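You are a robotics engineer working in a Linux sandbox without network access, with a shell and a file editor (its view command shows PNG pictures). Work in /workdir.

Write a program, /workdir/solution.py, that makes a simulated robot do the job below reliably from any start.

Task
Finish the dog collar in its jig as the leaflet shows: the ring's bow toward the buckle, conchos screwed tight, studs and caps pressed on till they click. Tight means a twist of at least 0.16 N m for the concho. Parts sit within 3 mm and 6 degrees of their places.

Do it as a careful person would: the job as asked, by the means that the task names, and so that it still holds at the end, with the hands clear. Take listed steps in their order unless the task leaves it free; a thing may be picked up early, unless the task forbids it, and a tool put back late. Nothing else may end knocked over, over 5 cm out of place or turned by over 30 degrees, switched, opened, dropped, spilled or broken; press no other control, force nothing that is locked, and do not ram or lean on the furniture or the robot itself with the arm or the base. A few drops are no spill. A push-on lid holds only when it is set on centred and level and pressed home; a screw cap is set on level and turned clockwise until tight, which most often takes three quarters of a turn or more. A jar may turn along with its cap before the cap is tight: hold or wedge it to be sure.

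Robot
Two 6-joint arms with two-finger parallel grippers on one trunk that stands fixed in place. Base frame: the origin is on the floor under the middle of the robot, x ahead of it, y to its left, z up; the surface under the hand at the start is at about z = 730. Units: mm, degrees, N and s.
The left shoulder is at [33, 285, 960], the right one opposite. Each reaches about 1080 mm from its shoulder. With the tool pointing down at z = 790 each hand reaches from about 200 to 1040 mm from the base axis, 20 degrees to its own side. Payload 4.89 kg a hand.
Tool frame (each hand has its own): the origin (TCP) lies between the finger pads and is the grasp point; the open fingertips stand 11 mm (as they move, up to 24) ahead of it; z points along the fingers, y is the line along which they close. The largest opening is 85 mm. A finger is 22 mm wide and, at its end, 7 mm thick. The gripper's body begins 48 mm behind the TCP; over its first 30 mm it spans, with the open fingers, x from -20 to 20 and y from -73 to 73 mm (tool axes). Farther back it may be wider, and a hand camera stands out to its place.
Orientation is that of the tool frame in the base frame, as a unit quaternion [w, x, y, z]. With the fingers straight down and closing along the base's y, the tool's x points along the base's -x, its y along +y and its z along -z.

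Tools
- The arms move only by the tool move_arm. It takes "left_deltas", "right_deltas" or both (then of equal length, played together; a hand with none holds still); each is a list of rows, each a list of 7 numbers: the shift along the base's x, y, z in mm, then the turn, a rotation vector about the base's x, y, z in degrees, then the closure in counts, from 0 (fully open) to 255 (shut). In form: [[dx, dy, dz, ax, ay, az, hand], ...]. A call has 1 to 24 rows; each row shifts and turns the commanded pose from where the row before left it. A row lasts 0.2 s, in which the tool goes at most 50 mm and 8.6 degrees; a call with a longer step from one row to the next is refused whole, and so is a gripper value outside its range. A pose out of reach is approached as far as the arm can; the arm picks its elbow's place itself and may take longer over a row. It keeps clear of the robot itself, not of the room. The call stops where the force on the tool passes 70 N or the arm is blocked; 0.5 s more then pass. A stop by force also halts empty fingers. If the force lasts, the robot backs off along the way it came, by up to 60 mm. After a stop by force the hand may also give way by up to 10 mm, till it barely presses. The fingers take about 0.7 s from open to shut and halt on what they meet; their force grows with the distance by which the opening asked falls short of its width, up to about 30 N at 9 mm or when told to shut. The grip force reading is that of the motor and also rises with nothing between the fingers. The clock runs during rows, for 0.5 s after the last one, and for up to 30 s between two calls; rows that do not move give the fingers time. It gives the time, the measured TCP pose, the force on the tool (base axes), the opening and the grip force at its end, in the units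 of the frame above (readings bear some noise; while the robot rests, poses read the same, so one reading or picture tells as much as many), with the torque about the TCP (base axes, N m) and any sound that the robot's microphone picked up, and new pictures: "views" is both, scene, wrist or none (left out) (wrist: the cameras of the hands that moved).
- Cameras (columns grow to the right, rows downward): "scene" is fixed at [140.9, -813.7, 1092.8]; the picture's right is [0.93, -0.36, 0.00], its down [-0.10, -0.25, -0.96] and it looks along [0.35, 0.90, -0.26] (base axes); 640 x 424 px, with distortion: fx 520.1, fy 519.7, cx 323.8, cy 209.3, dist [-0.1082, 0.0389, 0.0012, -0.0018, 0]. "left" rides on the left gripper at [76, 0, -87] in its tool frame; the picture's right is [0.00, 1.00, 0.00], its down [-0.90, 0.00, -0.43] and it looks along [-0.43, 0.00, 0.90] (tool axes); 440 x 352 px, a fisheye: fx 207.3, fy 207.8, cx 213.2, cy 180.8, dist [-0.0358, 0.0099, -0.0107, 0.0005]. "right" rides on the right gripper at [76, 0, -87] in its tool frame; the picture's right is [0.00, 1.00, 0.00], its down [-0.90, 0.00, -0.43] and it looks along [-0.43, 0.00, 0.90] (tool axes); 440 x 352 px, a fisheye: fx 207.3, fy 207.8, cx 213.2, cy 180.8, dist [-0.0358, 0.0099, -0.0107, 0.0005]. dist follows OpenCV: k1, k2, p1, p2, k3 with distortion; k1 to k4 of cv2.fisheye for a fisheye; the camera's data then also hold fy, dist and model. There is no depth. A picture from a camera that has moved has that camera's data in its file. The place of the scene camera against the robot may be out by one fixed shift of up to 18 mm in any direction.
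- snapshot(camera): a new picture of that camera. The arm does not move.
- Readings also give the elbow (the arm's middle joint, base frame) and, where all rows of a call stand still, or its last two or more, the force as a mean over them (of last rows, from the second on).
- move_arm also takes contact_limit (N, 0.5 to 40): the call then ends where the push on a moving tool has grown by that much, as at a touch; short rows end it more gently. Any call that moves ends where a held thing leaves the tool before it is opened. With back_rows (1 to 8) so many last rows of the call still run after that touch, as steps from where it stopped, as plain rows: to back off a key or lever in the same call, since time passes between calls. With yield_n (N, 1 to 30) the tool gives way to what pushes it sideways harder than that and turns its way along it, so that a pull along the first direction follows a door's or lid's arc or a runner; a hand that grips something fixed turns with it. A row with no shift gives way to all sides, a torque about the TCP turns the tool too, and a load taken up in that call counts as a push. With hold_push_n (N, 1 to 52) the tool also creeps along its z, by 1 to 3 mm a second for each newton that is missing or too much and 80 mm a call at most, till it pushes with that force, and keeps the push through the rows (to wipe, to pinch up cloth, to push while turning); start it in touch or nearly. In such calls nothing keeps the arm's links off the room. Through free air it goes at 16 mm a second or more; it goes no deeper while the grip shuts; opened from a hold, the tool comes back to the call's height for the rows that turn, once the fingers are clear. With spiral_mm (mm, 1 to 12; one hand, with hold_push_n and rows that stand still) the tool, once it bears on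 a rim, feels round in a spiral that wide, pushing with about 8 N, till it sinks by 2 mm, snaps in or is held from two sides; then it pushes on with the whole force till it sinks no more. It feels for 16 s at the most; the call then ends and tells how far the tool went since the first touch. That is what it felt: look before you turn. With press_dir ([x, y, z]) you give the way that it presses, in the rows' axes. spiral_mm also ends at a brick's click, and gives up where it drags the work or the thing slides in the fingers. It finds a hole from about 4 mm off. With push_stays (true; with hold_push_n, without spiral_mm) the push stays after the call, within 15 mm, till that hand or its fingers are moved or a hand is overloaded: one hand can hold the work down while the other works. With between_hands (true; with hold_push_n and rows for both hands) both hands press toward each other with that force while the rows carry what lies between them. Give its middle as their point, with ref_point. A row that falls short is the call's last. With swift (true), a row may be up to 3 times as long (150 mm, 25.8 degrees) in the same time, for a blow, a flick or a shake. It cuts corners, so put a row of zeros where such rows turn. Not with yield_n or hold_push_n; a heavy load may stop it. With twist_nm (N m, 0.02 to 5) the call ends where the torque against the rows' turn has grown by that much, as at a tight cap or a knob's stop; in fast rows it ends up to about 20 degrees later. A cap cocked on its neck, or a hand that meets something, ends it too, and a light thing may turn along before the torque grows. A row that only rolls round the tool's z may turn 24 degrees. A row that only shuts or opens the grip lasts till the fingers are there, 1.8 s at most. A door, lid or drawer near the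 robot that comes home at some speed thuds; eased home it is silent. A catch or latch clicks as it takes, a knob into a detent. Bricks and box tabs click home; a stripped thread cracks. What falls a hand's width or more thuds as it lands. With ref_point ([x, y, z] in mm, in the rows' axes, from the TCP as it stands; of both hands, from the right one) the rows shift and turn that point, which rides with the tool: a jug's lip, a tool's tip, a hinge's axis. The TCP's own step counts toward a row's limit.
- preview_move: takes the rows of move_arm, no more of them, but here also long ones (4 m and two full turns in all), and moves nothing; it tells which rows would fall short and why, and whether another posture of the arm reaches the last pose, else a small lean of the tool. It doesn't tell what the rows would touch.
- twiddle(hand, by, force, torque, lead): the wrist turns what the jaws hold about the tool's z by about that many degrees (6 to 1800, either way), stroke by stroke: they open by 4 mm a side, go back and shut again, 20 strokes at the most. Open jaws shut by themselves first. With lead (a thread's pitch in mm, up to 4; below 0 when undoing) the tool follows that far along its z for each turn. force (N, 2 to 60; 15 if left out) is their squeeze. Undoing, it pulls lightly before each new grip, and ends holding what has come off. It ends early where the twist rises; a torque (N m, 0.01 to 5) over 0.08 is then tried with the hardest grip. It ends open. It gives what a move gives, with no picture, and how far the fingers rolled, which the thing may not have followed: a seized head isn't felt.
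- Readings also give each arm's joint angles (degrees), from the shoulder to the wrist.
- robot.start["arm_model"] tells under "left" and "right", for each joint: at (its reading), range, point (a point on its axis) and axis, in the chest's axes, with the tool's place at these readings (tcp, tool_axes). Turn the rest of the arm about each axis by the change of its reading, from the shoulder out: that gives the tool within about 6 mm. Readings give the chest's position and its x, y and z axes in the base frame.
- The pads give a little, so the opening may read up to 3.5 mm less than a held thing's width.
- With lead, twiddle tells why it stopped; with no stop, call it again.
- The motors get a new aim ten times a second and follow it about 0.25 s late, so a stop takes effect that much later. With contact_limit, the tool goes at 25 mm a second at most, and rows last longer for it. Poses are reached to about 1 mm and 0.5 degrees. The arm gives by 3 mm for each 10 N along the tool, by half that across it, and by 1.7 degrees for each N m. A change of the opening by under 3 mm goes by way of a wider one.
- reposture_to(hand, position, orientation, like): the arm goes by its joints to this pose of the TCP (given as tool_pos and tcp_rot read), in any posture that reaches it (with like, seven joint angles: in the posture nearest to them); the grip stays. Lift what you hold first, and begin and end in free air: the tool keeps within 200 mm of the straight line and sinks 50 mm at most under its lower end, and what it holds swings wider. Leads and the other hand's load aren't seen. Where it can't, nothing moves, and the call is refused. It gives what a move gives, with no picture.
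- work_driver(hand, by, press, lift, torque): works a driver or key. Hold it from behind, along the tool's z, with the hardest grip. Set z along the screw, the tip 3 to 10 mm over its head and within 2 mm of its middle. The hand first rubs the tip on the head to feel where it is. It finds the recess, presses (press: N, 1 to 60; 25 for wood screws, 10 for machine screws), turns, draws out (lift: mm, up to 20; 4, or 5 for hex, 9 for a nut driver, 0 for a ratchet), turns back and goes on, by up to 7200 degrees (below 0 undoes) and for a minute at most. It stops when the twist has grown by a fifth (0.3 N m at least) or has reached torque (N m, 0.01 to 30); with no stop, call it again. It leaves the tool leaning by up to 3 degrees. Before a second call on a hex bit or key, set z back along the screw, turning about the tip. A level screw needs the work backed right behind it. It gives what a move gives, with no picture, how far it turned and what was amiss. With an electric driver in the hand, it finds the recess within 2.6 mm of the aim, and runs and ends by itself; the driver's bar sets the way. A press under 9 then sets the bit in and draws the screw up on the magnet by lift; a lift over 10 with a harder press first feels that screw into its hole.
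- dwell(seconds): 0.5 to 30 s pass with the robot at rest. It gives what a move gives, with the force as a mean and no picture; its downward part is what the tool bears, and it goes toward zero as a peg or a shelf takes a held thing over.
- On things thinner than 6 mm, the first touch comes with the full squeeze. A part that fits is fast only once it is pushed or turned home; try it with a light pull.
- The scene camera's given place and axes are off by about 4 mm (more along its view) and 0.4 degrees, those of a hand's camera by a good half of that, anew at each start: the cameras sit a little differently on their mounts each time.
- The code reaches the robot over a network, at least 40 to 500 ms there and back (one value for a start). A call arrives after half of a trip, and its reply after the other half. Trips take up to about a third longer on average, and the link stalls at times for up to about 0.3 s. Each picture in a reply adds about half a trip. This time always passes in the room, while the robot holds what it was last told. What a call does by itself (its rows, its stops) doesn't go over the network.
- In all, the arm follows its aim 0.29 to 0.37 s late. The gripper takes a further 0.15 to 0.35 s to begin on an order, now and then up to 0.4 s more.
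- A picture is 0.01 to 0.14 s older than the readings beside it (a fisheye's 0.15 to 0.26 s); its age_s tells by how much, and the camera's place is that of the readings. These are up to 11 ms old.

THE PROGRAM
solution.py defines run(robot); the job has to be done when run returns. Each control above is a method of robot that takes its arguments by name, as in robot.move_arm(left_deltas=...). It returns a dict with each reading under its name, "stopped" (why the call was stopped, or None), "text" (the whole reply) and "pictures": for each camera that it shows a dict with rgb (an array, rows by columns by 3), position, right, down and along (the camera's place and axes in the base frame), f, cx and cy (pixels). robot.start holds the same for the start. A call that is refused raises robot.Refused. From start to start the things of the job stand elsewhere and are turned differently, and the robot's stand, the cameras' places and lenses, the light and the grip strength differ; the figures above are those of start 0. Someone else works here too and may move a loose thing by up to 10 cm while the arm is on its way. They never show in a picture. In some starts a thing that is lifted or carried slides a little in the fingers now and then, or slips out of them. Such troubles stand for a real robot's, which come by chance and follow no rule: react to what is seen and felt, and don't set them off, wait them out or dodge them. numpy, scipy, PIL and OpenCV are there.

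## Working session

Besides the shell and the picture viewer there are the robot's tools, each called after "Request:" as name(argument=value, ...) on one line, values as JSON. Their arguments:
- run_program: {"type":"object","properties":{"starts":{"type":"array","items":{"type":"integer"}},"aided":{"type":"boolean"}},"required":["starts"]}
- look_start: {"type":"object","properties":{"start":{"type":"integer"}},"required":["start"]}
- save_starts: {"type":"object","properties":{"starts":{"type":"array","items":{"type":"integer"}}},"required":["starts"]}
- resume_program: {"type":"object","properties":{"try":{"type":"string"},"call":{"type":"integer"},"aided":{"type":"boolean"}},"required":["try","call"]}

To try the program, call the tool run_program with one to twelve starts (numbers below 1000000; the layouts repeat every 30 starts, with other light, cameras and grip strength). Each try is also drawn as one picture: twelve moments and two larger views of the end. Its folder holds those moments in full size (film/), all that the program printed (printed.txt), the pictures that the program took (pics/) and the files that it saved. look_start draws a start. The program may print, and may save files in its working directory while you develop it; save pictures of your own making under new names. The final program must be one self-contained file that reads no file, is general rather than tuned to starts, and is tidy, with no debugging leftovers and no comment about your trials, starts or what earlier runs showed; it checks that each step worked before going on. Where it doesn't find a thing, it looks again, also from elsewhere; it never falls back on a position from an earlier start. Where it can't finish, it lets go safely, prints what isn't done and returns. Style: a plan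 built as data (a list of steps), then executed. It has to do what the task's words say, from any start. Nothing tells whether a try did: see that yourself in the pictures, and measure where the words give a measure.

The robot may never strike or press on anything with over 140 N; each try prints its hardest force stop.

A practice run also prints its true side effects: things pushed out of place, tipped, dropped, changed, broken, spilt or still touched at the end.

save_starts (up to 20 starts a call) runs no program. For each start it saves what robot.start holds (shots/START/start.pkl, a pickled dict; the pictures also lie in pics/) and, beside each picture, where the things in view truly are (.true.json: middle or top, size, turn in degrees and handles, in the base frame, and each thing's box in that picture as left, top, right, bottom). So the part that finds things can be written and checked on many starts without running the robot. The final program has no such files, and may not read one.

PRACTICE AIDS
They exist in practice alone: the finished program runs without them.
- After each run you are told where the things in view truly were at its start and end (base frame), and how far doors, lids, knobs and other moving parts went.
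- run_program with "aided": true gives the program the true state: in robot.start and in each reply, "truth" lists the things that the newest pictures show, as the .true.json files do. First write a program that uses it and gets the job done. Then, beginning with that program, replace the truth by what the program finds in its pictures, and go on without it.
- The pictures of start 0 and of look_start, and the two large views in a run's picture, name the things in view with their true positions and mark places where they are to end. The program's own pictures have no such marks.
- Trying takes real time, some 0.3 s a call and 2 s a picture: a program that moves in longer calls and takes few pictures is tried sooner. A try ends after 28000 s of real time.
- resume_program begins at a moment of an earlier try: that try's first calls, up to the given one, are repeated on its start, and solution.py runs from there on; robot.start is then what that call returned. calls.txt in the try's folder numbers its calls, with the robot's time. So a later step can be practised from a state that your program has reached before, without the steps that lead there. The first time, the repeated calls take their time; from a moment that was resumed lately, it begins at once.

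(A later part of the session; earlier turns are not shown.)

```bash
cd /workdir; cat dev/src/0*.py dev/src/1*.py
```

```text
from contextlib import suppress
from dataclasses import dataclass, replace

import cv2
import numpy as np
from scipy.ndimage import gaussian_filter1d, map_coordinates, maximum_filter1d, minimum_filter1d
from scipy.optimize import least_squares, linear_sum_assignment
from scipy.spatial.transform import Rotation

MAT_TOP = 745.0
MAT_SIZE = np.array([700.0, 300.0])

# ---------------------------------------------------------------- geometry

DOWN = np.diag([-1.0, 1.0, -1.0])


def unit(angle):
    return np.array([np.cos(np.radians(angle)), np.sin(np.radians(angle))])


def wrap(angle, period=360.0):
    return (angle + period / 2) % period - period / 2


def blur(image, sigma):
    return cv2.GaussianBlur(image, (0, 0), sigma)


def span(low, high, step):
    return np.arange(low, high + step / 2, step)


def tool_axes(yaw, lean=0.0):
    """Fingers down, turned by yaw about the vertical and leaning about the tool's x."""
    return Rotation.from_euler('xz', [lean, yaw], degrees=True).as_matrix() @ DOWN


@dataclass
class Pose:
    """A level frame: its origin and the heading of its first axis."""
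    x: float
    y: float
    z: float
    heading: float = 0.0

    @property
    def xy(self):
        return np.array([self.x, self.y])

    def at(self, along=0.0, across=0.0, up=0.0):
        along, across, up = np.broadcast_arrays(along, across, up)
        c, s = unit(self.heading)
        return np.stack([self.x + c * along - s * across, self.y + s * along + c * across, self.z + up], -1)

    def local(self, points):
        c, s = unit(self.heading)
        dx, dy = points[..., 0] - self.x, points[..., 1] - self.y
        return c * dx + s * dy, c * dy - s * dx

    def moved(self, along=0.0, across=0.0, up=0.0, turn=0.0):
        return Pose(*self.at(along, across, up), self.heading + turn)


class View:
    """A picture of a hand's fisheye camera; mount is the camera's error (shift, turn) in its own axes.

    Colours are log ratios to green, counted from the mat's colour, so that light and cast drop out.
    """

    def __init__(self, picture, mount=np.zeros(6)):
        self.picture = picture
        log = np.log(np.asarray(picture['rgb'], np.float32) + 6)
        self.light = log[..., 1]
        red, blue = log[..., 0] - self.light, log[..., 2] - self.light
        self.lit = (blur(log.max(-1), 1) > np.log(36)).astype(np.float32)
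        green = (blur(red + blue, 1.5) < -0.2) & (blur(red, 1.5) < -0.1) & (self.light > np.log(45))
        tint = [np.median(c[green]) for c in (red, blue)] if green.sum() > 500 else [-0.27, -0.1]
        self.red, self.blue = red - np.float32(tint[0]), blue - np.float32(tint[1])
        self.mat = (np.hypot(blur(self.red, 1), blur(self.blue, 1)) < 0.1) * self.lit
        u, _, vt = np.linalg.svd(np.column_stack([picture['right'], picture['down'], picture['along']]))
        self.given_axes = u @ vt
        self.focal = np.array([picture['f'], picture['fy']])
        self.centre = np.array([picture['cx'], picture['cy']])
        self.set_mount(mount)

    def set_mount(self, mount):
        self.position = np.asarray(self.picture['position']) + self.given_axes @ mount[:3]
        self.axes = self.given_axes @ Rotation.from_rotvec(mount[3:6], degrees=True).as_matrix()

    def _bend(self, angle):
        k, a2 = self.picture['dist'], angle * angle
        return 1 + a2 * (k[0] + a2 * (k[1] + a2 * (k[2] + a2 * k[3])))

    def project(self, points):
        p = (np.asarray(points) - self.position) @ self.axes
        radius = np.hypot(p[..., 0], p[..., 1]) + 1e-9
        angle = np.minimum(np.arctan2(radius, p[..., 2]), 1.4)
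        return self.centre + self.focal * p[..., :2] * (angle * self._bend(angle) / radius)[..., None]

    def on_level(self, pixels, z):
        d = (np.asarray(pixels) - self.centre) / self.focal
        bent = np.hypot(d[..., 0], d[..., 1]) + 1e-9
        angle = bent
        for _ in range(6):
            angle = bent / self._bend(angle)
        rays = np.concatenate([d * (np.sin(angle) / bent)[..., None], np.cos(angle)[..., None]], -1) @ self.axes.T
        return self.position + rays * ((z - self.position[2]) / rays[..., 2])[..., None]

    def sample(self, image, points):
        pixels = self.project(points)
        return map_coordinates(image, [pixels[..., 1], pixels[..., 0]], order=1, cval=0.0)

    def from_above(self, image, pose, along, across):
        """The image laid out on the level of pose: one row for each across, one column for each along."""
        pixels = self.project(pose.at(along[None, :], across[:, None])).astype(np.float32)
        return cv2.remap(image, pixels[..., 0], pixels[..., 1], cv2.INTER_LINEAR)


# ---------------------------------------------------------------- the kit
# Shapes are distances from a part's edge (below 0 inside), with the first axis toward the buckle.


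def disc(radius):
    return lambda along, across: np.hypot(along, across) - radius


def keeper_shape(along, across):
    return np.hypot(np.maximum(np.abs(along) - 15.0, 0), across) - 10.0


def ring_shape(along, across):
    """The origin is the middle of the bar."""
    to_bow = np.abs(np.hypot(np.maximum(along - 16.3, 0), across) - 15.7)
    to_bar = np.hypot(along, np.maximum(np.abs(across) - 15.7, 0))
    return np.where(along > 0, np.minimum(to_bow, to_bar), to_bar) - 2.2


@dataclass(frozen=True)
class Kind:
    name: str
    shape: object
    period: int        # the least turn that leaves it looking the same; 0 for a round one
    colour: tuple      # red, blue, and how far from each it may look
    edge: float        # its visible edge over its underside
    height: float
    width: float       # between the fingers
    middle: float = 0  # along it, from its origin


STEEL, RED = (0.29, 0.06, 0.24, 0.2), (0.97, 0.08, 0.5, 0.22)
BRASS, TURQUOISE = (0.5, -0.6, 0.36, 0.36), (-0.48, 0.15, 0.45, 0.45)
RING = Kind('ring', ring_shape, 360, STEEL, edge=2.2, height=4.4, width=35.8, middle=14.0)
KEEPER = Kind('keeper', keeper_shape, 180, RED, edge=3.0, height=8.0, width=20.0)
CAP = Kind('rivet cap', disc(6.0), 0, BRASS, edge=5.0, height=7.8, width=12.0)
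ROSETTE = Kind('rosette', disc(17.0), 0, RED, edge=3.0, height=3.0, width=34.0)
CONCHO = Kind('concho', disc(13.0), 0, STEEL, edge=7.0, height=10.7, width=26.0)
CONE = Kind('cone', disc(6.5), 0, STEEL, edge=5.0, height=12.9, width=13.0)
STONE = Kind('stone', disc(6.0), 0, TURQUOISE, edge=5.5, height=11.0, width=14.0)
POST = Kind('post', disc(1.9), 0, STEEL, edge=0.0, height=0.0, width=3.8)
KINDS = (RING, KEEPER, CAP, ROSETTE, CONCHO, CONE, STONE)

PEDESTAL = 8.0         # over the mat
STRAP_TOP = 16.8       # over the mat
SEAM = 16.5            # from the strap's centre line
POSTS = {225.5: 7.5, 194.5: 7.5, 100: 8.5, 0: 8.5, -100: 8.5,  # place along the strap: height over it
         **{place: 4.2 for place in (164, 136, 64, 36, -36, -64, -136, -164)}}
JIG_SIZE = (628.0, 65.0)
```

```bash
cd /workdir; cat dev/src/20*.py dev/src/30*.py dev/src/40*.py
```

```text
# ---------------------------------------------------------------- the mat, and the cameras' mounts

GRID_PITCH = 25.0


def largest_box(mask, pose, along, across):
    """The rectangle round the largest patch of a mask: its pose (long side first), length and width."""
    contours = cv2.findContours(mask.astype(np.uint8), cv2.RETR_EXTERNAL, cv2.CHAIN_APPROX_SIMPLE)[0]
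    if not contours:
        return None, 0.0, 0.0
    (column, row), size, turn = cv2.minAreaRect(max(contours, key=cv2.contourArea))
    step = along[1] - along[0]
    turn = wrap(turn + (0 if size[0] > size[1] else 90), 180)
    return pose.moved(along[0] + column * step, across[0] + row * step, turn=turn), max(size) * step, min(size) * step


def find_mat(view, top):
    """The mat's rough pose and the half lengths of its sides, from a picture of the whole bench."""
    level, along, across = Pose(450, 0, top, 90), span(-700, 700, 2), span(-450, 350, 2)
    mask = (view.from_above(view.mat, level, along, across) > 0.5).astype(np.uint8)
    mask = cv2.morphologyEx(mask, cv2.MORPH_OPEN, np.ones((3, 3)))
    mat, length, width = largest_box(cv2.morphologyEx(mask, cv2.MORPH_CLOSE, np.ones((15, 15))), level, along, across)
    return mat if abs(length - MAT_SIZE[0]) < 40 and abs(width - MAT_SIZE[1]) < 30 else None


def grid_marks(view, mat):
    """Points on the mat's grid lines, as rows of pixel column, pixel row and the axis that the line crosses."""
    ridge = view.light - blur(view.light, 2.5)
    clear = cv2.erode(view.mat, np.ones((5, 5)))
    marks = []
    for axis in (0, 1):
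        frame = mat.moved(turn=90 * axis)
        middle = frame.local(view.position)
        half = MAT_SIZE / 2 - 18 if axis == 0 else MAT_SIZE[::-1] / 2 - 18
        along, across = (span(max(-h, m - 170), min(h, m + 170), step) for h, m, step in zip(half, middle, (0.25, 1.0)))
        if min(len(along), len(across)) < 20:
            continue
        strips = len(across) // 20
        flat = [view.from_above(image, frame, along, across[:strips * 20]).reshape(strips, 20, -1) for image in (ridge, clear)]
        profile, seen = gaussian_filter1d(flat[0].mean(1), 1.5), flat[1].min(1) > 0.9
        peak = (profile == maximum_filter1d(profile, 81)) & (profile > 0.008) & (minimum_filter1d(seen, 13, mode='constant') > 0)
        for strip, k in zip(*np.nonzero(peak)):
            before, top, after = profile[strip, k - 1:k + 2]
            place = along[k] + 0.125 * (before - after) / (before - 2 * top + after - 1e-9)
            marks.append([*view.project(frame.at(place, across[strip * 20] + 9.5)), axis])
    return np.array(marks).reshape(-1, 3)


def calibrate(views, mat):
    """The mount under which the grid looks the same in all the views, the mat's height, and the scatter left."""
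    marks = [grid_marks(view, mat) for view in views]
    if min(map(len, marks)) < 20:
        return None, None, np.inf
    axis = np.concatenate(marks)[:, 2].astype(int)

    def places(x):
        grid = Pose(mat.x, mat.y, x[6], x[7])
        for view in views:
            view.set_mount(x[:6])
        along, across = grid.local(np.concatenate([v.on_level(m[:, :2], grid.z) for v, m in zip(views, marks)]))
        return np.where(axis == 0, along, across)

    def misfit(x):
        return np.append(wrap(places(x) - x[8:10][axis], GRID_PITCH), [*x[:3] / 30, *x[3:6] / 3])

    def scatter(x):
        found = places(x)
        return np.append(found - (np.bincount(line, weight * found) / np.bincount(line, weight))[line], [*x[:3] / 30, *x[3:6] / 3])

    x = np.array([0, 0, 0, 0, 0, 0, mat.z, mat.heading, 0, 0])
    phase = np.exp(2j * np.pi * places(x) / GRID_PITCH)
    x[8:10] = [np.angle(phase[axis == a].sum()) * GRID_PITCH / (2 * np.pi) for a in (0, 1)]
    for scale in (3.0, 1.0):
        x = least_squares(misfit, x, loss='cauchy', f_scale=scale, xtol=1e-4).x
    line = np.unique(2 * np.round((places(x) - x[8:10][axis]) / GRID_PITCH) + axis, return_inverse=True)[1]
    error, x = misfit(x)[:-6], x[:8]
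    for scale in (1.0, 0.4, 0.3):
        weight = 1 / (1 + (error / scale) ** 2) ** 2
        x = least_squares(lambda x: scatter(x) * np.append(np.sqrt(weight), np.ones(6)), x).x
        error = scatter(x)[:-6]
    return x[:6], x[6], float(np.median(np.abs(error)))

# ---------------------------------------------------------------- finding parts


@dataclass
class Sighting:
    kind: Kind
    pose: Pose         # of its underside
    score: float

    @property
    def middle(self):
        return self.pose.at(self.kind.middle)[:2]

    def discs(self, radius):
        """Rows of x, y and radius that cover it."""
        return [[*self.pose.at(self.kind.middle + along)[:2], radius] for along in ((-15, 0, 15) if self.kind.period else (0,))]


def likeness(view, colour):
    red, blue, red_reach, blue_reach = colour
    off = np.hypot((blur(view.red, 0.6) - red) / red_reach, (blur(view.blue, 0.6) - blue) / blue_reach)
    return np.clip(2 - 2 * off, 0, 1) * view.lit


def match(view, kind, area, half_length, half_width, least=0.4):
    """Parts of one kind that lie on the level of area and within it, best first, to about a millimetre."""
    reach = 40 if kind.period else int(kind.width / 2) + 8
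    along, across = span(-half_length - reach, half_length + reach, 1), span(-half_width - reach, half_width + reach, 1)
    image = view.from_above(likeness(view, kind.colour), area.moved(up=kind.edge), along, across)
    cells = np.stack(np.meshgrid(span(-reach, reach, 1), span(-reach, reach, 1)), -1)
    turns = np.arange(0, kind.period or 1, 6)
    scores = []
    for turn in turns:
        distance = kind.shape(*Pose(0, 0, 0, turn).local(cells))
        inside, around = distance < -0.5, (distance > 2.5) & (distance < 6)
        kernel = inside / inside.sum() - 2 * around / around.sum()
        scores.append(cv2.matchTemplate(image, kernel.astype(np.float32), cv2.TM_CCORR))
    best, turn = np.max(scores, 0), turns[np.argmax(scores, 0)]
    peaks = zip(*np.nonzero((best == cv2.dilate(best, np.ones((2 * int(kind.width * 0.4) + 1,) * 2))) & (best > least)))
    found = [Sighting(kind, area.moved(j - half_length, i - half_width, turn=turn[i, j]), best[i, j]) for i, j in peaks]
    return apart(found)


def apart(sightings):
    """The best sighting of each thing, best first."""
    kept = []
    for new in sorted(sightings, key=lambda s: -s.score):
        if all(np.linalg.norm(old.middle - new.middle) > (old.kind.width + new.kind.width) / 2 - 2 for old in kept):
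            kept.append(new)
    return kept


def outline(shape, middle):
    """Points round a shape's outer edge and the normals there."""
    rays = unit(np.arange(0, 360, 6.0) + 3).T
    middle = np.array([middle, 0.0])
    radii = span(0, 30, 0.05)
    inside = shape(*np.moveaxis(middle + rays[:, None] * radii[:, None], -1, 0)) < 0
    points = middle + rays * (inside * radii).max(1)[:, None]
    normals = np.stack([shape(*(points + d).T) - shape(*(points - d).T) for d in 0.1 * np.eye(2)], -1)
    return points, normals / np.linalg.norm(normals, axis=1)[:, None]


def fit_edge(view, kind, pose, reach=2.0):
    """Lay a shape on the nearest colour edges. Gives its pose, or None where the edges don't bear it out."""
    points, normals = outline(kind.shape, kind.middle)
    offsets = span(-reach, reach, 0.1)
    lever = (points[:, 0] * normals[:, 1] - points[:, 1] * normals[:, 0]) * np.radians(1) * bool(kind.period)
    effect = np.column_stack([normals, lever, np.ones(len(points))])
    for _ in range(3):
        lines = pose.at(*np.moveaxis(points[:, None] + normals[:, None] * offsets[:, None], -1, 0))
        slope = np.hypot(*(gaussian_filter1d(view.sample(c, lines), 4, order=1, mode='nearest') for c in (view.red, view.blue)))
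        edges = offsets[slope.argmax(1)]
        fit = least_squares(lambda x: np.append(effect @ x - edges, 0.01 * x), np.zeros(4), loss='cauchy', f_scale=0.3)
        pose = pose.moved(fit.x[0], fit.x[1], turn=fit.x[2])
    return pose if np.mean(np.abs(fit.fun[:-4]) < 0.5) > 0.55 and abs(fit.x[3]) < 1.3 else None


def pinpoint(view, sighting):
    """The exact pose of a part that lies right under the camera."""
    kind = sighting.kind
    pose = fit_edge(view, kind, sighting.pose.moved(up=kind.edge))
    return pose and pose.moved(up=-kind.edge)

# ---------------------------------------------------------------- finding the strap


def find_strap(view, mat):
    """The rough pose of the strap's top at its middle post, heading for the buckle, from a picture of the bench."""
    level = mat.moved(up=STRAP_TOP)
    along, across = (span(-half, half, 2) for half in MAT_SIZE / 2)
    red, blue = (view.from_above(c, level, along, across) for c in (view.red, view.blue))
    tan = cv2.morphologyEx(((red > 0.35) & (blue < -0.08)).astype(np.uint8), cv2.MORPH_CLOSE, np.ones((5, 5)))
    jig, length, width = largest_box(cv2.morphologyEx(tan, cv2.MORPH_OPEN, np.ones((5, 5))), level, along, across)
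    if abs(length - JIG_SIZE[0]) > 25 or abs(width - JIG_SIZE[1]) > 20:
        return None
    steel = [view.from_above(view.blue, jig.moved(turn=turn), span(265, 305, 1), span(-22, 22, 1)).mean() for turn in (0, 180)]
    return jig.moved(turn=180 * np.argmax(steel)).moved(-3.5)


def fit_strap(view, strap, place, posts):
    """The strap's exact pose at a place along it, by its seams and by those bare posts that are named."""
    pale = blur(view.red, 3) - blur(view.red, 0.6)
    spot = strap.moved(place)
    stretch = span(max(-55, -260 - place), min(55, 250 - place), 1)[:, None]
    shifts, turns = np.meshgrid(span(-14, 14, 0.25), span(-5, 5, 0.2))
    across = (shifts[..., None] + np.tan(np.radians(turns))[..., None] * stretch.T)[..., None] + [-SEAM, SEAM]
    seams = view.sample(pale, spot.at(stretch, across)).mean(2).min(2)
    best = np.unravel_index(seams.argmax(), seams.shape)
    spot = spot.moved(across=shifts[best], turn=turns[best])
    slides = span(-13, 13, 0.25)
    dots = np.min([view.sample(pale, spot.at(p - place + slides, 0, POSTS[p] - 1)) for p in posts], 0)
    if seams.max() < 0.025 or dots.max() < 0.05:
        return None
    spot = spot.moved(slides[dots.argmax()])
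    tops = [fit_edge(view, POST, spot.moved(p - place, up=POSTS[p] - 1), reach=1.4) for p in posts]
    if not all(tops):
        return None
    errors = [np.subtract(spot.local(top.xy), [p - place, 0]) for p, top in zip(posts, tops)]
    return spot.moved(*np.mean(errors, 0)).moved(-place)
```

```bash
cd /workdir; cat dev/src/50*.py
```

```text
# ---------------------------------------------------------------- arms

CAMERA_OUT = 76.0
TRAVEL = 70.0          # the TCP over the mat, between places and for close looks

# The wrist has two postures: the plain one reaches far, the flipped one reaches close to the arm's base.
# Each of these is for the left arm, by posture: plain, then flipped.
REACH = ((298, 870), (195, 590))
JOINTS = ([10, -5, 0, 112, 107, 90, -80], [-25, 10, 0, 115, -56, -90, 65])
FLIP_STANDS = (((440, 200, 1020), (380, 440, 920)), ((400, 120, 1040), (320, 400, 900)), ((440, 400, 920), (440, 400, 920)))


class Trouble(Exception):
    """A step did not work out."""


def fingertip_reach(opening):
    """How far the fingertips stand ahead of the TCP."""
    return np.sqrt(57.5 ** 2 - (opening / 2 - 5.7) ** 2) - 33.17


def closure(opening):
    return float(np.interp(opening, [0, 8.1, 18, 28, 38.6, 48.8, 58.7, 72, 85], [255, 230, 200, 170, 140, 110, 80, 40, 0]))


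class Hand:
    """One arm. Moves are queued as rows, which are steps from the commanded pose, so it keeps track of that."""

    def __init__(self, robot, name):
        self.robot, self.name = robot, name
        self.side = 1 if name == 'left' else -1
        self.reply = robot.start
        self.mount, self.calibrated = np.zeros(6), False
        self.flipped = False
        self.grip = closure(self.opening)
        self.holding = None
        self.heard = ''
        self.yaw = 0.0
        self.rows = []
        self._aim_at_reading()
        self.yaw_at_reading = self.yaw

    # readings

    def read(self, what):
        return self.reply[f'{self.name}_{what}']

    @property
    def position(self):
        return np.array(self.read('tool_pos'), float)

    @property
    def axes(self):
        w, x, y, z = self.read('tcp_rot')
        return Rotation.from_quat([x, y, z, w]).as_matrix()

    @property
    def opening(self):
        return self.read('gripper_width')

    @property
    def force(self):
        return np.array(self.reply.get(f'{self.name}_mean force', self.read('ft_force')), float)

    @property
    def twist(self):
        """The torque against a clockwise turn."""
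        return self.read('torque')[2]

    @property
    def wrist_turn(self):
        """The last joint, counted the same way round as the yaw."""
        return self.side * self.read('joint angles')[6]

    def point(self, in_tool):
        return self.position + self.axes @ in_tool

    def _aim_at_reading(self):
        self.aim, self.aim_axes = self.position, self.axes
        self.yaw += wrap(np.degrees(np.arctan2(-self.axes[0, 1], self.axes[1, 1])) - self.yaw)
        self.lean = 0.0
        self.readings = 1

    # queueing

    def _row(self, position, axes):
        turn = Rotation.from_matrix(axes @ self.aim_axes.T).as_rotvec(degrees=True)
        self.rows.append([*map(float, position - self.aim), *map(float, turn), self.grip])
        self.aim, self.aim_axes = position, axes

    def to(self, xy=None, z=None, yaw=None, lean=0.0, step=None):
        """A straight move: in even rows of the length step, or else eased, as the arm then ends nearer its aim."""
        start, yaw0, lean0 = self.aim, self.yaw, self.lean
        shift = np.array([*(start[:2] if xy is None else xy[:2]), start[2] if z is None else z]) - start
        self.yaw, self.lean = yaw0 if yaw is None else yaw, lean
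        askew = Rotation.from_matrix(self.aim_axes @ tool_axes(yaw0, lean0).T).as_rotvec()
        angle = abs(self.yaw - yaw0) + abs(lean - lean0) + np.degrees(np.linalg.norm(askew))
        length = np.linalg.norm(shift)
        count = int(np.ceil(max(1, angle / 8.4, length / step if step else max(length / 25.5, np.sqrt(length / 2.2)))))
        for k in np.arange(1, count + 1) / count:
            gone = k if step else k ** 3 * (10 - 15 * k + 6 * k * k)
            axes = tool_axes(yaw0 + k * (self.yaw - yaw0), lean0 + k * (lean - lean0))
            self._row(start + gone * shift, Rotation.from_rotvec(askew * (1 - k)).as_matrix() @ axes)
        return self

    def roll(self, by, step=23.5):
        """A turn about the tool's own axis, anticlockwise as seen from above."""
        count = int(np.ceil(abs(by) / step))
        for _ in range(count):
            self._row(self.aim, self.aim_axes @ Rotation.from_euler('z', -by / count, degrees=True).as_matrix())
        self.yaw += by
        return self

    def wait(self, rows=1):
        for _ in range(rows):
            self._row(self.aim, self.aim_axes)
        return self

    def jaws(self, opening):
        """The opening for the rows queued from here on."""
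        self.grip = closure(opening)
        return self

    def let_go(self):
        self.holding = None
        return self.jaws(self.opening + 9).wait()

    def drop_rows(self):
        if self.rows:
            self.rows, self.yaw = [], self.yaw_at_reading
            self._aim_at_reading()

    def rise(self, z):
        return self.to(z=z) if self.aim[2] < z - 3 else self

    def within_range(self, yaw):
        """That yaw, give or take whole turns, which leaves the last joint farthest from its stops."""
        turn = self.wrist_turn + self.yaw - self.yaw_at_reading
        return self.yaw + wrap(turn + yaw - self.yaw) - turn

    # acting

    def go(self, **options):
        """Play the queued rows, the last call with these options. Tells whether one of the options stopped it."""
        rows, self.rows = self.rows, []
        while rows:
            first = len(rows) - 24 if 24 < len(rows) <= 48 else 24
            batch, rows = rows[:first], rows[first:]
            self.reply = self.robot.move_arm(**{f'{self.name}_deltas': batch}, **({} if rows else options))
            self.heard += self.reply.get('heard') or ''
            if self.reply['stopped']:
                break
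        stopped = self.reply['stopped']
        touched = bool(stopped) and 'changed by' in stopped
        strayed = not stopped and np.linalg.norm(self.position - self.aim) > 5 + np.linalg.norm(self.force)
        if touched:
            self.aim = np.array([*self.aim[:2], self.position[2] - self.force[2] / 2.7])
        elif stopped or strayed:
            self._aim_at_reading()
        elif np.linalg.norm(self.force) < 1.5:
            self.readings = min(self.readings + 1, 10)
            self.aim = self.aim + (self.position - self.aim) / self.readings
        self.yaw_at_reading = self.yaw
        if self.holding and self.opening < self.holding.kind.width - 6:
            name, self.holding = self.holding.kind.name, None
            raise Trouble(f'the {name} slipped out of the fingers')
        if strayed or stopped and (rows or not touched and 'torque grew' not in stopped):
            raise Trouble(f'the {self.name} arm did not get there: {stopped or "out of reach"}')
        return bool(stopped)

    def feel_down(self, in_tool, height, force, step=1.2):
        """Straight down until this point of the tool is at a height or meets a force; gives the height it got to."""
        if self.rows:
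            self.wait().go()
        self.to(z=self.aim[2] + height - self.point(in_tool)[2], step=step).wait().go(contact_limit=force)
        return self.point(in_tool)[2]

    def look(self):
        """Play the queued rows and take a picture once the hand is at rest."""
        self.wait(2).go(views='wrist')
        picture = self.reply['pictures'].get(self.name) or self.robot.snapshot(camera=self.name)['pictures'][self.name]
        return View(picture, self.mount)

    def settle(self, in_tool, xy, within):
        """Play the queued rows, then nudge the hand sideways until this point of the tool stands over xy."""
        if self.rows:
            self.wait().go()
        for _ in range(2):
            miss = xy - self.point(in_tool)[:2]
            if np.linalg.norm(miss) < within:
                break
            self.to(self.aim[:2] + 0.7 * miss).wait().go()

    # postures

    def reaches(self, xy, flipped):
        own, other = (np.linalg.norm(xy - [60, 420 * side]) for side in (self.side, -self.side))
        return REACH[flipped][0] < own < REACH[flipped][1] and other > 315

    def yaw_across(self, heading):
        """The yaw at which the fingers close across a heading, with the camera toward the hand's own side."""
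        return -90 * self.side + wrap(heading + 90 * self.side, 180)

    def look_yaws(self, xy, heading, flipped):
        """The yaws, best first, at which the camera can be brought right over a spot."""
        yaws = self.yaw_across(heading) + np.array([0, 180, 90 * self.side])
        return [yaw for yaw in yaws if self.reaches(xy + CAMERA_OUT * unit(yaw), flipped)]

    def wrists_for(self, xy, heading):
        """The postures in which the hand can both look down at a spot and work on it."""
        return [flipped for flipped in (False, True) if self.reaches(xy, flipped) and self.look_yaws(xy, heading, flipped)]

    def set_wrist(self, flipped):
        for stands in FLIP_STANDS:
            if flipped == self.flipped:
                return
            start, end = (np.multiply(stands[posture], [1.0, self.side, 1.0]) for posture in (self.flipped, flipped))
            yaw = self.within_range(-90 * self.side)
            self.to(start, start[2], yaw).go()
            x, y, z, w = map(float, Rotation.from_matrix(tool_axes(yaw)).as_quat())
            try:
                self.reply = self.robot.reposture_to(hand=self.name, position=end.tolist(), orientation=[w, x, y, z], like=JOINTS[flipped])
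            except self.robot.Refused:
                note('REFUSED', stands)
                continue
            self.flipped = self.read('joint angles')[5] < 0
            self._aim_at_reading()
            self.yaw_at_reading = self.yaw
        if flipped != self.flipped:
            raise Trouble(f'the {self.name} wrist could not be turned over')

    def park(self):
        self.set_wrist(False)
        self.to([450, 480 * self.side], 1100).go()
```

```bash
cd /workdir; cat dev/src/60*.py
```

```text
# ---------------------------------------------------------------- the plan


@dataclass(frozen=True)
class Step:
    kind: Kind
    place: float       # along the strap, from its middle post toward the buckle
    posts: tuple       # the posts that show the place
    seat: float        # the part's underside over the strap, when it is home
    finish: str        # the method of Job that completes the step and checks it
    tips: float        # the fingertips over the part's underside
    shift: float = 0   # the fingers' middle from the part's origin, toward the buckle

    def __str__(self):
        return f'{self.kind.name} at {self.place:+g} mm'


RIVETS = (225.5, 194.5)
PLAN = [
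    Step(RING, 210, RIVETS, 0.0, 'check_laid', tips=-0.5, shift=10),
    Step(KEEPER, 210, RIVETS, 0.0, 'check_laid', tips=3.5),
    Step(CAP, 225.5, (225.5,), 2.6, 'press_home', tips=2.4, shift=3.5),
    Step(CAP, 194.5, (194.5,), 2.6, 'press_home', tips=1.6, shift=-3.5),
    *[Step(ROSETTE, place, (place,), 0.0, 'check_laid', tips=-2.0) for place in (100, 0, -100)],
    *[Step(CONCHO, place, (place,), 3.0, 'screw_tight', tips=1.0) for place in (100, 0, -100)],
    *[Step(CONE, place, (place,), 0.0, 'press_home', tips=1.7) for place in (164, 36, -36, -164)],
    *[Step(STONE, place, (place,), 0.0, 'press_home', tips=1.7) for place in (136, 64, -64, -136)],
]

# ---------------------------------------------------------------- doing it

ATTEMPTS = 7
CARRY = 35.0                    # a carried part's underside over the mat
SEATED, TIGHT, FIRM = 0.15, 0.19, 0.32   # N m; the task asks for 0.16
SURVEY_STANDS = ([(15, 150), (15, -150)], [(70, 170), (70, 0), (70, -170)])


@dataclass
class Hold:
    kind: Kind
    origin: np.ndarray  # its origin in the tool's frame
    turn: float         # its heading less the hand's yaw


def fingertips(opening):
    return np.array([0, 0, fingertip_reach(opening)])


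def clearance(pose, half_length, half_width, discs):
    """How far the nearest of the discs is from a rectangle round pose."""
    along, across = pose.local(discs[:, :2])
    gaps = np.hypot(np.maximum(np.abs(along) - half_length, 0), np.maximum(np.abs(across) - half_width, 0))
    return (gaps - discs[:, 2]).min()


class Job:
    def __init__(self, robot):
        self.hands = [Hand(robot, 'left'), Hand(robot, 'right')]
        self.hand = self.hands[0]
        self.mat_top = MAT_TOP
        self.mat = self.strap = None
        self.loose, self.pedestals, self.doubted = [], [], []
        self.done = []

    # getting to know the bench

    def set_up(self):
        self.hands[1].to(z=1100).park()
        self.hand.to(z=1100)
        overview = self.overview()
        self.mat_top, views = self.calibrate()
        overview.set_mount(self.hand.mount)
        if not self.find_work(overview):
            self.overview()
        self.loose = self.parts_in(views[:2])
        self.pedestals = [replace(part) for part in self.loose if part.score > 0.68 and not self.on_jig(part.middle)]

    def overview(self):
        hand = self.hand
        for xy in ((420, 0), (470, 120), (470, -120), (520, 0)):
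            view = hand.to(xy, 1050, hand.within_range(0)).look()
            if self.find_work(view):
                return view
        raise Trouble('the mat with the jig is not in sight')

    def find_work(self, view):
        mat = find_mat(view, self.mat_top)
        strap = mat and find_strap(view, mat)
        if strap:
            self.mat, self.strap = mat, strap
        return bool(strap)

    def calibrate(self):
        """Find how the camera sits on the hand from views of the mat's grid; gives the mat's height and the views."""
        hand, side, views = self.hand, self.hand.side, []
        stands = [(15, 150, 115, 0, 0), (15, -150, 115, 0, 0), (-40, 30, 90, 90, 0),
                  (-40, -60, 90, -90, 25), (-40, -60, 90, -90, -25), (-40, 0, TRAVEL, -90, 0)]
        for aside in (0, 40):
            for x, y, up, yaw, lean in stands:
                if abs(side * yaw - hand.yaw) > 60:
                    hand.to().roll(side * yaw - hand.yaw)
                views.append(hand.to(self.mat.xy + [x, side * (y + aside)], self.mat.z + up, side * yaw, side * lean).look())
            mount, top, scatter = calibrate(views, self.mat)
            if scatter < 0.3:
                hand.mount, hand.calibrated = mount, True
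                for view in views:
                    view.set_mount(mount)
                return top, views
        raise Trouble(f'the {hand.name} camera could not be set up on the grid')

    def on_jig(self, xy):
        along, across = self.strap.local(xy)
        return abs(along) < JIG_SIZE[0] / 2 + 4 and abs(across) < JIG_SIZE[1] / 2

    def is_fitted(self, part):
        """Whether this is the buckle, or all or a piece of something that is in its place."""
        if part.kind.colour is STEEL and self.on_jig(part.middle) and self.strap.local(part.middle)[0] > 255:
            return True
        return any(np.linalg.norm(part.middle - self.strap.at(step.place + step.kind.middle)[:2]) < step.kind.width / 2 + 6
                   for step in self.done if step.kind.colour is part.kind.colour)

    def parts_in(self, views):
        """The loose parts in some views, best first."""
        found = []
        for view in views:
            area = self.mat.moved(np.clip(self.mat.local(view.position)[0], -170, 170), up=PEDESTAL)
            for kind in {step.kind: None for step in PLAN if step not in self.done}:
                for part in match(view, kind, area, 195, 160, least=0.45):
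                    raised = view.on_level(view.project(part.pose.at(up=kind.edge)), self.strap.z + kind.edge)
                    if self.on_jig(raised):
                        part.pose = Pose(*raised[:2], self.strap.z, part.pose.heading)
                    part.score -= 0.15 * sum(np.linalg.norm(part.middle - xy) < 10 for xy in self.doubted)
                    found.append(part)
        return apart([part for part in found if not self.is_fitted(part)])

    def survey(self, attempt):
        """Look the whole mat over again, from other stands each time."""
        hand = self.hand
        hand.set_wrist(False)
        if attempt > 1:
            self.overview()
        stands = SURVEY_STANDS[(attempt - 1) % 2]
        self.loose = self.parts_in([hand.to(self.mat.xy + [x, y * hand.side], self.mat.z + 115, hand.within_range(0)).look() for x, y in stands])

    def obstacles(self, part=None):
        """Discs that cover what the fingers must keep off: on the jig if the part lies there, or else on the mat."""
        discs = [disc for other in self.loose if other is not part for disc in other.discs(other.kind.width / 2)]
        if part and self.on_jig(part.middle):
            discs += [[*self.strap.at(place)[:2], 2] for place in POSTS]
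            discs += [[*self.strap.at(step.place)[:2], step.kind.width / 2] for step in self.done if step.kind.height > 5]
        else:
            discs += [disc for old in self.pedestals if not (part and self.stands_on(part, old)) for disc in old.discs(min(old.kind.width / 2 - 1, 10))]
            discs += [[*self.strap.at(along, across)[:2], 10] for along in span(-308, 308, 8) for across in (-23, 23)]
        return np.array(discs)

    @staticmethod
    def stands_on(part, pedestal):
        return part.kind is pedestal.kind and np.linalg.norm(part.middle - pedestal.middle) < 4

    # who does what

    def effort(self, hand, flipped):
        return 3 * (hand is not self.hand) + (flipped != hand.flipped)

    def ways(self, part, step):
        """Each way of bringing a part to its place: cost, hand, and the wrist's posture at either end."""
        target = self.strap.at(step.place)[:2]
        for hand in self.hands:
            for first in hand.wrists_for(part.middle, self.strap.heading):
                for then in hand.wrists_for(target, self.strap.heading):
                    cost = self.effort(hand, first) + 20 * (first != then) + np.sum((part.middle - target) ** 2) / 1e6
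                    yield cost, hand, first, then

    def choose(self, step):
        """The part for this step and the way to bring it, such that the later ones of its kind go well too."""
        steps = [step] + [s for s in PLAN if s.kind is step.kind and s is not step and s not in self.done]
        parts = [part for part in self.loose if part.kind is step.kind][:len(steps)]
        parts = [part for part in parts if self.on_jig(part.middle)][:1] or parts
        if not parts:
            raise Trouble(f'no loose {step.kind.name} is in sight')
        best = [[min(self.ways(part, s), key=lambda way: way[0], default=(1e3,)) for part in parts] for s in steps[:len(parts)]]
        index = linear_sum_assignment([[way[0] for way in row] for row in best])[1][0]
        if len(best[0][index]) == 1:
            raise Trouble(f'the {step.kind.name} is out of reach')
        return parts[index], *best[0][index][1:]

    def take_over(self, hand, flipped):
        self.hand.rise(self.mat.z + TRAVEL)
        if hand is not self.hand:
            self.hand.park()
            self.hand = hand
            hand.to(self.mat.xy + [15, 250 * hand.side], 1000)
        if not hand.calibrated:
            self.calibrate()
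        hand.set_wrist(flipped)

    def get_ready_for(self, place):
        """Take the handiest hand and posture for a place on the strap."""
        xy = self.strap.at(place)[:2]
        ways = [(hand, flipped) for hand in self.hands for flipped in hand.wrists_for(xy, self.strap.heading)]
        if not ways:
            raise Trouble('the strap is out of reach')
        self.take_over(*min(ways, key=lambda way: self.effort(*way)))

    def turn_to(self, yaw):
        """Rise to the travelling height and make a large turn there; gives the yaw to end at."""
        hand = self.hand.rise(self.mat.z + TRAVEL - 12)
        yaw = hand.within_range(yaw)
        if abs(yaw - hand.yaw) > 45:
            hand.to().roll(yaw - hand.yaw)
        return yaw

    def look_down_at(self, xy):
        """A picture from right over a spot, where its height makes no difference."""
        hand = self.hand
        yaws = hand.look_yaws(xy, self.strap.heading, hand.flipped)
        if not yaws:
            raise Trouble(f'the {hand.name} camera cannot get over the spot')
        yaw = self.turn_to(yaws[0])
        return hand.to(xy + CAMERA_OUT * unit(yaw), self.mat.z + TRAVEL, yaw).look()

    # picking

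    def locate(self, part):
        """Find the exact pose of a loose part from right over it."""
        for tries_left in (2, 1, 0):
            view = self.look_down_at(part.middle)
            near = match(view, part.kind, part.pose, 30, 30, least=0.45)
            if not near:
                break
            part.pose = near[0].pose
            pose = pinpoint(view, part) or (not tries_left and near[0].score > 0.7 and part.pose)
            if pose and np.linalg.norm(part.middle - view.position[:2]) < 6:
                part.pose = pose
                return
        self.doubted.append(part.middle)
        raise Trouble(f'the {part.kind.name} is not where it was seen')

    def plan_grip(self, part, step):
        """The part's pose with the heading that the grip gives it, and the spot for the fingers' middle."""
        kind, discs = part.kind, self.obstacles(part)
        first = part.pose.heading if kind.period else self.strap.heading
        grips = [(replace(part.pose, heading=first + turn), shift)
                 for turn in range(0, 360, kind.period or 15) for shift in (step.shift, np.copysign(6.5, step.shift))]

        def worth(grip):
            pose, shift = grip
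            room = clearance(pose.moved(shift), 11, kind.width / 2 + 13, discs)
            return min(room, 4) - abs(wrap(pose.heading - self.strap.heading)) / 360 - 0.3 * (shift != step.shift)

        pose, shift = max(grips, key=worth)
        return pose, pose.at(shift)[:2]

    def pick(self, part, step):
        hand, kind = self.hand, step.kind
        self.locate(part)
        pose, spot = self.plan_grip(part, step)
        yaw = self.turn_to(hand.yaw_across(pose.heading))
        pedestal = next((old for old in self.pedestals if self.stands_on(part, old)), None)
        if pedestal:
            pose.z = self.mat.z + PEDESTAL
        else:
            hand.jaws(0).to(spot, self.mat.z + 60, yaw)
            pose.z = hand.feel_down(fingertips(0), self.mat.z - 1, 3, step=1.8) - kind.height
            note('felt', pose.z - self.mat.z)
            hand.to(z=self.mat.z + 60)
        tips = fingertips(kind.width)
        hand.jaws(kind.width + 10).to(spot, self.mat.z + 58, yaw).to(z=pose.z + kind.height + 4 + tips[2])
        if hand.feel_down(tips, pose.z + step.tips, 4, step=3) > pose.z + max(step.tips, 0) + 2:
            raise Trouble(f'the fingers met something on the way down to the {kind.name}')
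        hand.settle(tips, spot, 1.3)
        hand.jaws(max(kind.width - 12, 0)).wait().go()
        if abs(hand.opening - kind.width + 1) > 2.5:
            self.pedestals = [old for old in self.pedestals if old is not pedestal]
            raise Trouble(f'the fingers closed to {hand.opening:.1f} mm on the {kind.name}')
        origin = hand.axes.T @ (pose.at() - hand.position)
        note('origin', origin)
        hand.holding = Hold(kind, origin * [1, 0, 1], 180 * round((pose.heading - yaw) / 180))
        self.loose = [other for other in self.loose if other is not part]
        hand.to(z=hand.aim[2] + 8, step=4).to(z=self.mat.z + CARRY + origin[2])

    def carry(self, xy, z, yaw):
        """Queue the way of the held part to a point, above all that is on the mat until it is nearly there."""
        hand = self.hand
        end = np.array([*xy, z]) - tool_axes(yaw) @ hand.holding.origin
        if np.linalg.norm(end[:2] - hand.aim[:2]) > 12:
            level = self.mat.z + CARRY + hand.holding.origin[2]
            hand.rise(level)
            if abs(yaw - hand.yaw) > 45:
                hand.to().roll(yaw - hand.yaw)
            hand.to(end, level, yaw)
        elif hand.aim[2] < end[2]:
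            hand.to(z=end[2])
        hand.to(end, end[2], yaw)

    def put_down(self):
        """Lay the held part on the freest spot of the mat nearby."""
        hand, discs = self.hand, self.obstacles()
        spots = [self.mat.moved(along, across) for along in span(-310, 310, 10) for across in span(-110, 110, 10)]
        spots = [spot for spot in spots if hand.reaches(spot.xy, hand.flipped) and not self.on_jig(spot.xy) and spot.x < self.strap.x]
        half_width = hand.holding.kind.width / 2 + 13
        spot = max(spots, key=lambda s: min(clearance(s, 26, half_width, discs), 8) - np.linalg.norm(s.xy - hand.aim[:2]) / 200)
        self.carry(spot.xy, self.mat.z + 16, hand.within_range(hand.yaw_across(self.mat.heading)))
        hand.feel_down(hand.holding.origin, self.mat.z - 1, 4, step=2)

    # placing

    def locate_place(self, step):
        """The exact pose of a step's place, and the view of it."""
        for aside in (0, 0, 5, -5):
            view = self.look_down_at(self.strap.at(step.place + aside)[:2])
            strap = fit_strap(view, self.strap, step.place, step.posts)
            if strap:
                self.strap = strap
                if np.linalg.norm(strap.at(step.place)[:2] - view.position[:2]) < 7:
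                    return strap.moved(step.place), view
        raise Trouble(f'the place for the {step} is not to be made out')

    def set_on(self, step, target):
        """Bring the held part down over its post. Where it lands on top, try the next likeliest spot."""
        hand, origin = self.hand, self.hand.holding.origin
        yaw = hand.within_range(target.heading - hand.holding.turn)
        top = target.z + POSTS[step.posts[0]]
        end = target.z + step.seat + (max(-step.tips, 0) + 0.5 if step.finish == 'check_laid' else -1.5)
        along, across = np.meshgrid(span(-5, 5, 0.25), span(-3, 3, 0.25))
        chance = np.exp(-np.hypot(along / 0.9, across / 0.7))
        for _ in range(8):
            best = blur(chance, 2).argmax()
            xy = target.at(along.flat[best], across.flat[best])[:2]
            self.carry(xy, top + 2, yaw)
            hand.settle(origin, xy, 0.7)
            height = hand.feel_down(origin, end, 5)
            note('lowered', height - target.z, target.local(hand.point(origin)))
            if height < top - 1.4:
                break
            tried = target.local(hand.point(origin))
            chance *= 1 - 0.85 * np.exp(-(np.hypot(along - tried[0], across - tried[1]) / 1.0) ** 4)
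        else:
            raise Trouble(f'the {step} does not go over its post')
        if 'snap' not in hand.heard and (step.finish == 'press_home' or height > end + 4):
            note('pushed', height - target.z)
            hand.feel_down(origin, end - 4 * (step.finish != 'check_laid'), 11)
        self.strap = replace(self.strap, **dict(zip('xy', self.strap.xy + hand.point(origin)[:2] - target.xy)))

    def bring(self, step):
        part, hand, first, then = self.choose(step)
        self.take_over(hand, first)
        target = None if first != then or self.on_jig(part.middle) else self.locate_place(step)[0]
        self.pick(part, step)
        hand.set_wrist(then)
        self.set_on(step, target or self.locate_place(step)[0])
        hand.let_go()

    def is_placed(self, step):
        """Whether an earlier attempt has left the part on its post."""
        self.get_ready_for(step.place)
        target = self.strap.moved(step.place, up=step.seat)
        near = match(self.look_down_at(target.xy), step.kind, target, 8, 8, least=0.5)
        return bool(near) and step.finish != 'check_laid' and np.all(np.abs(target.local(near[0].pose.xy)) < [4.5, 3])

    # finishing

    def check_laid(self, step):
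        """See from above that the part lies true to its posts."""
        target, view = self.locate_place(step)
        near = match(view, step.kind, target, 8, 8)
        if not near:
            raise Trouble(f'the {step} is not to be seen at its place')
        pose = pinpoint(view, near[0]) or near[0].pose
        off, turn = np.linalg.norm(pose.xy - target.xy), wrap(pose.heading - target.heading, step.kind.period or 1)
        note('check', near[0].score, target.local(pose.xy), turn)
        if off > 2.2 or abs(turn) > 6.5:
            raise Trouble(f'the {step} lies {off:.1f} mm and {abs(turn):.0f} degrees off')

    def press_home(self, step):
        """Unless it has clicked already, press on its top with the shut fingers until it does."""
        hand, tips = self.hand, fingertips(0)
        target = self.strap.moved(step.place, up=step.seat + step.kind.height)
        for force in (16, 26):
            if 'snap' in hand.heard:
                return
            yaw = hand.within_range(hand.yaw_across(target.heading))
            hand.rise(target.z + 8 + tips[2]).to(target.xy, yaw=yaw).jaws(0).wait().to(z=target.z + 5 + tips[2])
            height = hand.feel_down(tips, target.z - 12, force)
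            note('thumb', height - target.z)
        if 'snap' not in hand.heard:
            raise Trouble(f'the {step} does not click')

    def grip_concho(self, step):
        """A fresh grip, with the wrist wound back."""
        hand, tips = self.hand, fingertips(step.kind.width)
        target = self.strap.moved(step.place, up=step.seat + 1.8)
        hand.jaws(step.kind.width + 9).wait()
        if np.linalg.norm(hand.aim[:2] - target.xy) > 8:
            hand.to(target.xy).wait().go()
            hand.feel_down(tips, target.z, 4, step=3)
        hand.to(target.xy, target.z + tips[2]).roll(165 - hand.wrist_turn).settle(tips, target.xy, 1.0)
        hand.jaws(0).wait().go()
        if abs(hand.opening - step.kind.width + 0.5) > 2.5:
            raise Trouble(f'the fingers closed to {hand.opening:.1f} mm on the {step}')

    def screw_tight(self, step):
        """Run the concho down in quick strokes, prove the twist in a slow one, and firm it up."""
        hand = self.hand
        for _ in range(7):
            self.grip_concho(step)
            if not hand.roll(-325).go(twist_nm=SEATED):
                continue
            if hand.wrist_turn < -80:
                self.grip_concho(step)
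            if hand.roll(-45, step=3).go(twist_nm=max(TIGHT - hand.twist, 0.05)):
                hand.roll(-36, step=3).go(twist_nm=max(FIRM - hand.twist, 0.05))
                hand.let_go()
                return
        raise Trouble(f'the {step} does not get tight')

    def true_ring(self):
        """The ring stays free to shift in its keeper: measure it against the caps, and set it straight if need be."""
        step = PLAN[0]
        for tries_left in (2, 1, 0):
            self.get_ready_for(step.place)
            hand, place = self.hand, self.strap.moved(step.place)
            view = self.look_down_at(place.at(6)[:2])
            seen = [match(view, CAP, self.strap.moved(rivet, up=2.6), 9, 9) for rivet in RIVETS] + [match(view, RING, place, 9, 9)]
            if not all(seen):
                continue
            front, back, ring = (pinpoint(view, near[0]) or near[0].pose for near in seen)
            place = Pose(*(front.xy + back.xy) / 2, place.z, place.heading)
            off = np.linalg.norm(ring.at(RING.middle) - place.at(RING.middle))
            turn = abs(wrap(ring.heading - place.heading))
            note('ring', place.local(ring.xy), off, turn)
            if off < (1.8 if tries_left else 2.7) and turn < (3.5 if tries_left else 5.5):
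                return
            if tries_left:
                tips, spot = fingertips(RING.width), ring.at(step.shift)[:2]
                hand.jaws(RING.width + 12).to(spot).to(z=place.z + 14 + tips[2])
                hand.feel_down(tips, place.z + 1, 4, step=2)
                hand.jaws(RING.width - 6).wait().go()
                hand.to(place.at(step.shift)).settle(tips, place.at(step.shift)[:2], 0.6)
                hand.let_go()
        raise Trouble('the ring does not lie straight')

    # carrying out the plan

    def clear_hand(self):
        """Put down what is held, let go and lift off."""
        hand = self.hand
        hand.drop_rows()
        if hand.holding:
            self.put_down()
        hand.let_go().rise(self.mat.z + TRAVEL).go()

    def do(self, step):
        note('STEP', str(step))
        for hand in self.hands:
            hand.heard = ''
        for attempt in range(ATTEMPTS):
            try:
                if attempt:
                    self.clear_hand()
                if not (attempt and self.is_placed(step)):
                    if attempt:
                        self.survey(attempt)
                    self.bring(step)
                getattr(self, step.finish)(step)
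                self.done.append(step)
                return
            except Trouble as trouble:
                note('TROUBLE', str(trouble))
                print(f'{step}: {trouble}')
        raise Trouble(f'gave up on the {step}')


def run(robot):
    job = Job(robot)
    try:
        job.set_up()
        for step in PLAN:
            job.do(step)
        job.true_ring()
        print('The collar is finished.')
    except (Trouble, robot.Refused) as trouble:
        print(f'Stopped: {trouble}. Not done:', ', '.join(str(step) for step in PLAN if step not in job.done) or 'the last check')
    if job.mat:
        with suppress(Trouble, robot.Refused):
            job.clear_hand()
            job.hand.to([420, 300 * job.hand.side], job.mat.z + 170).go()
```

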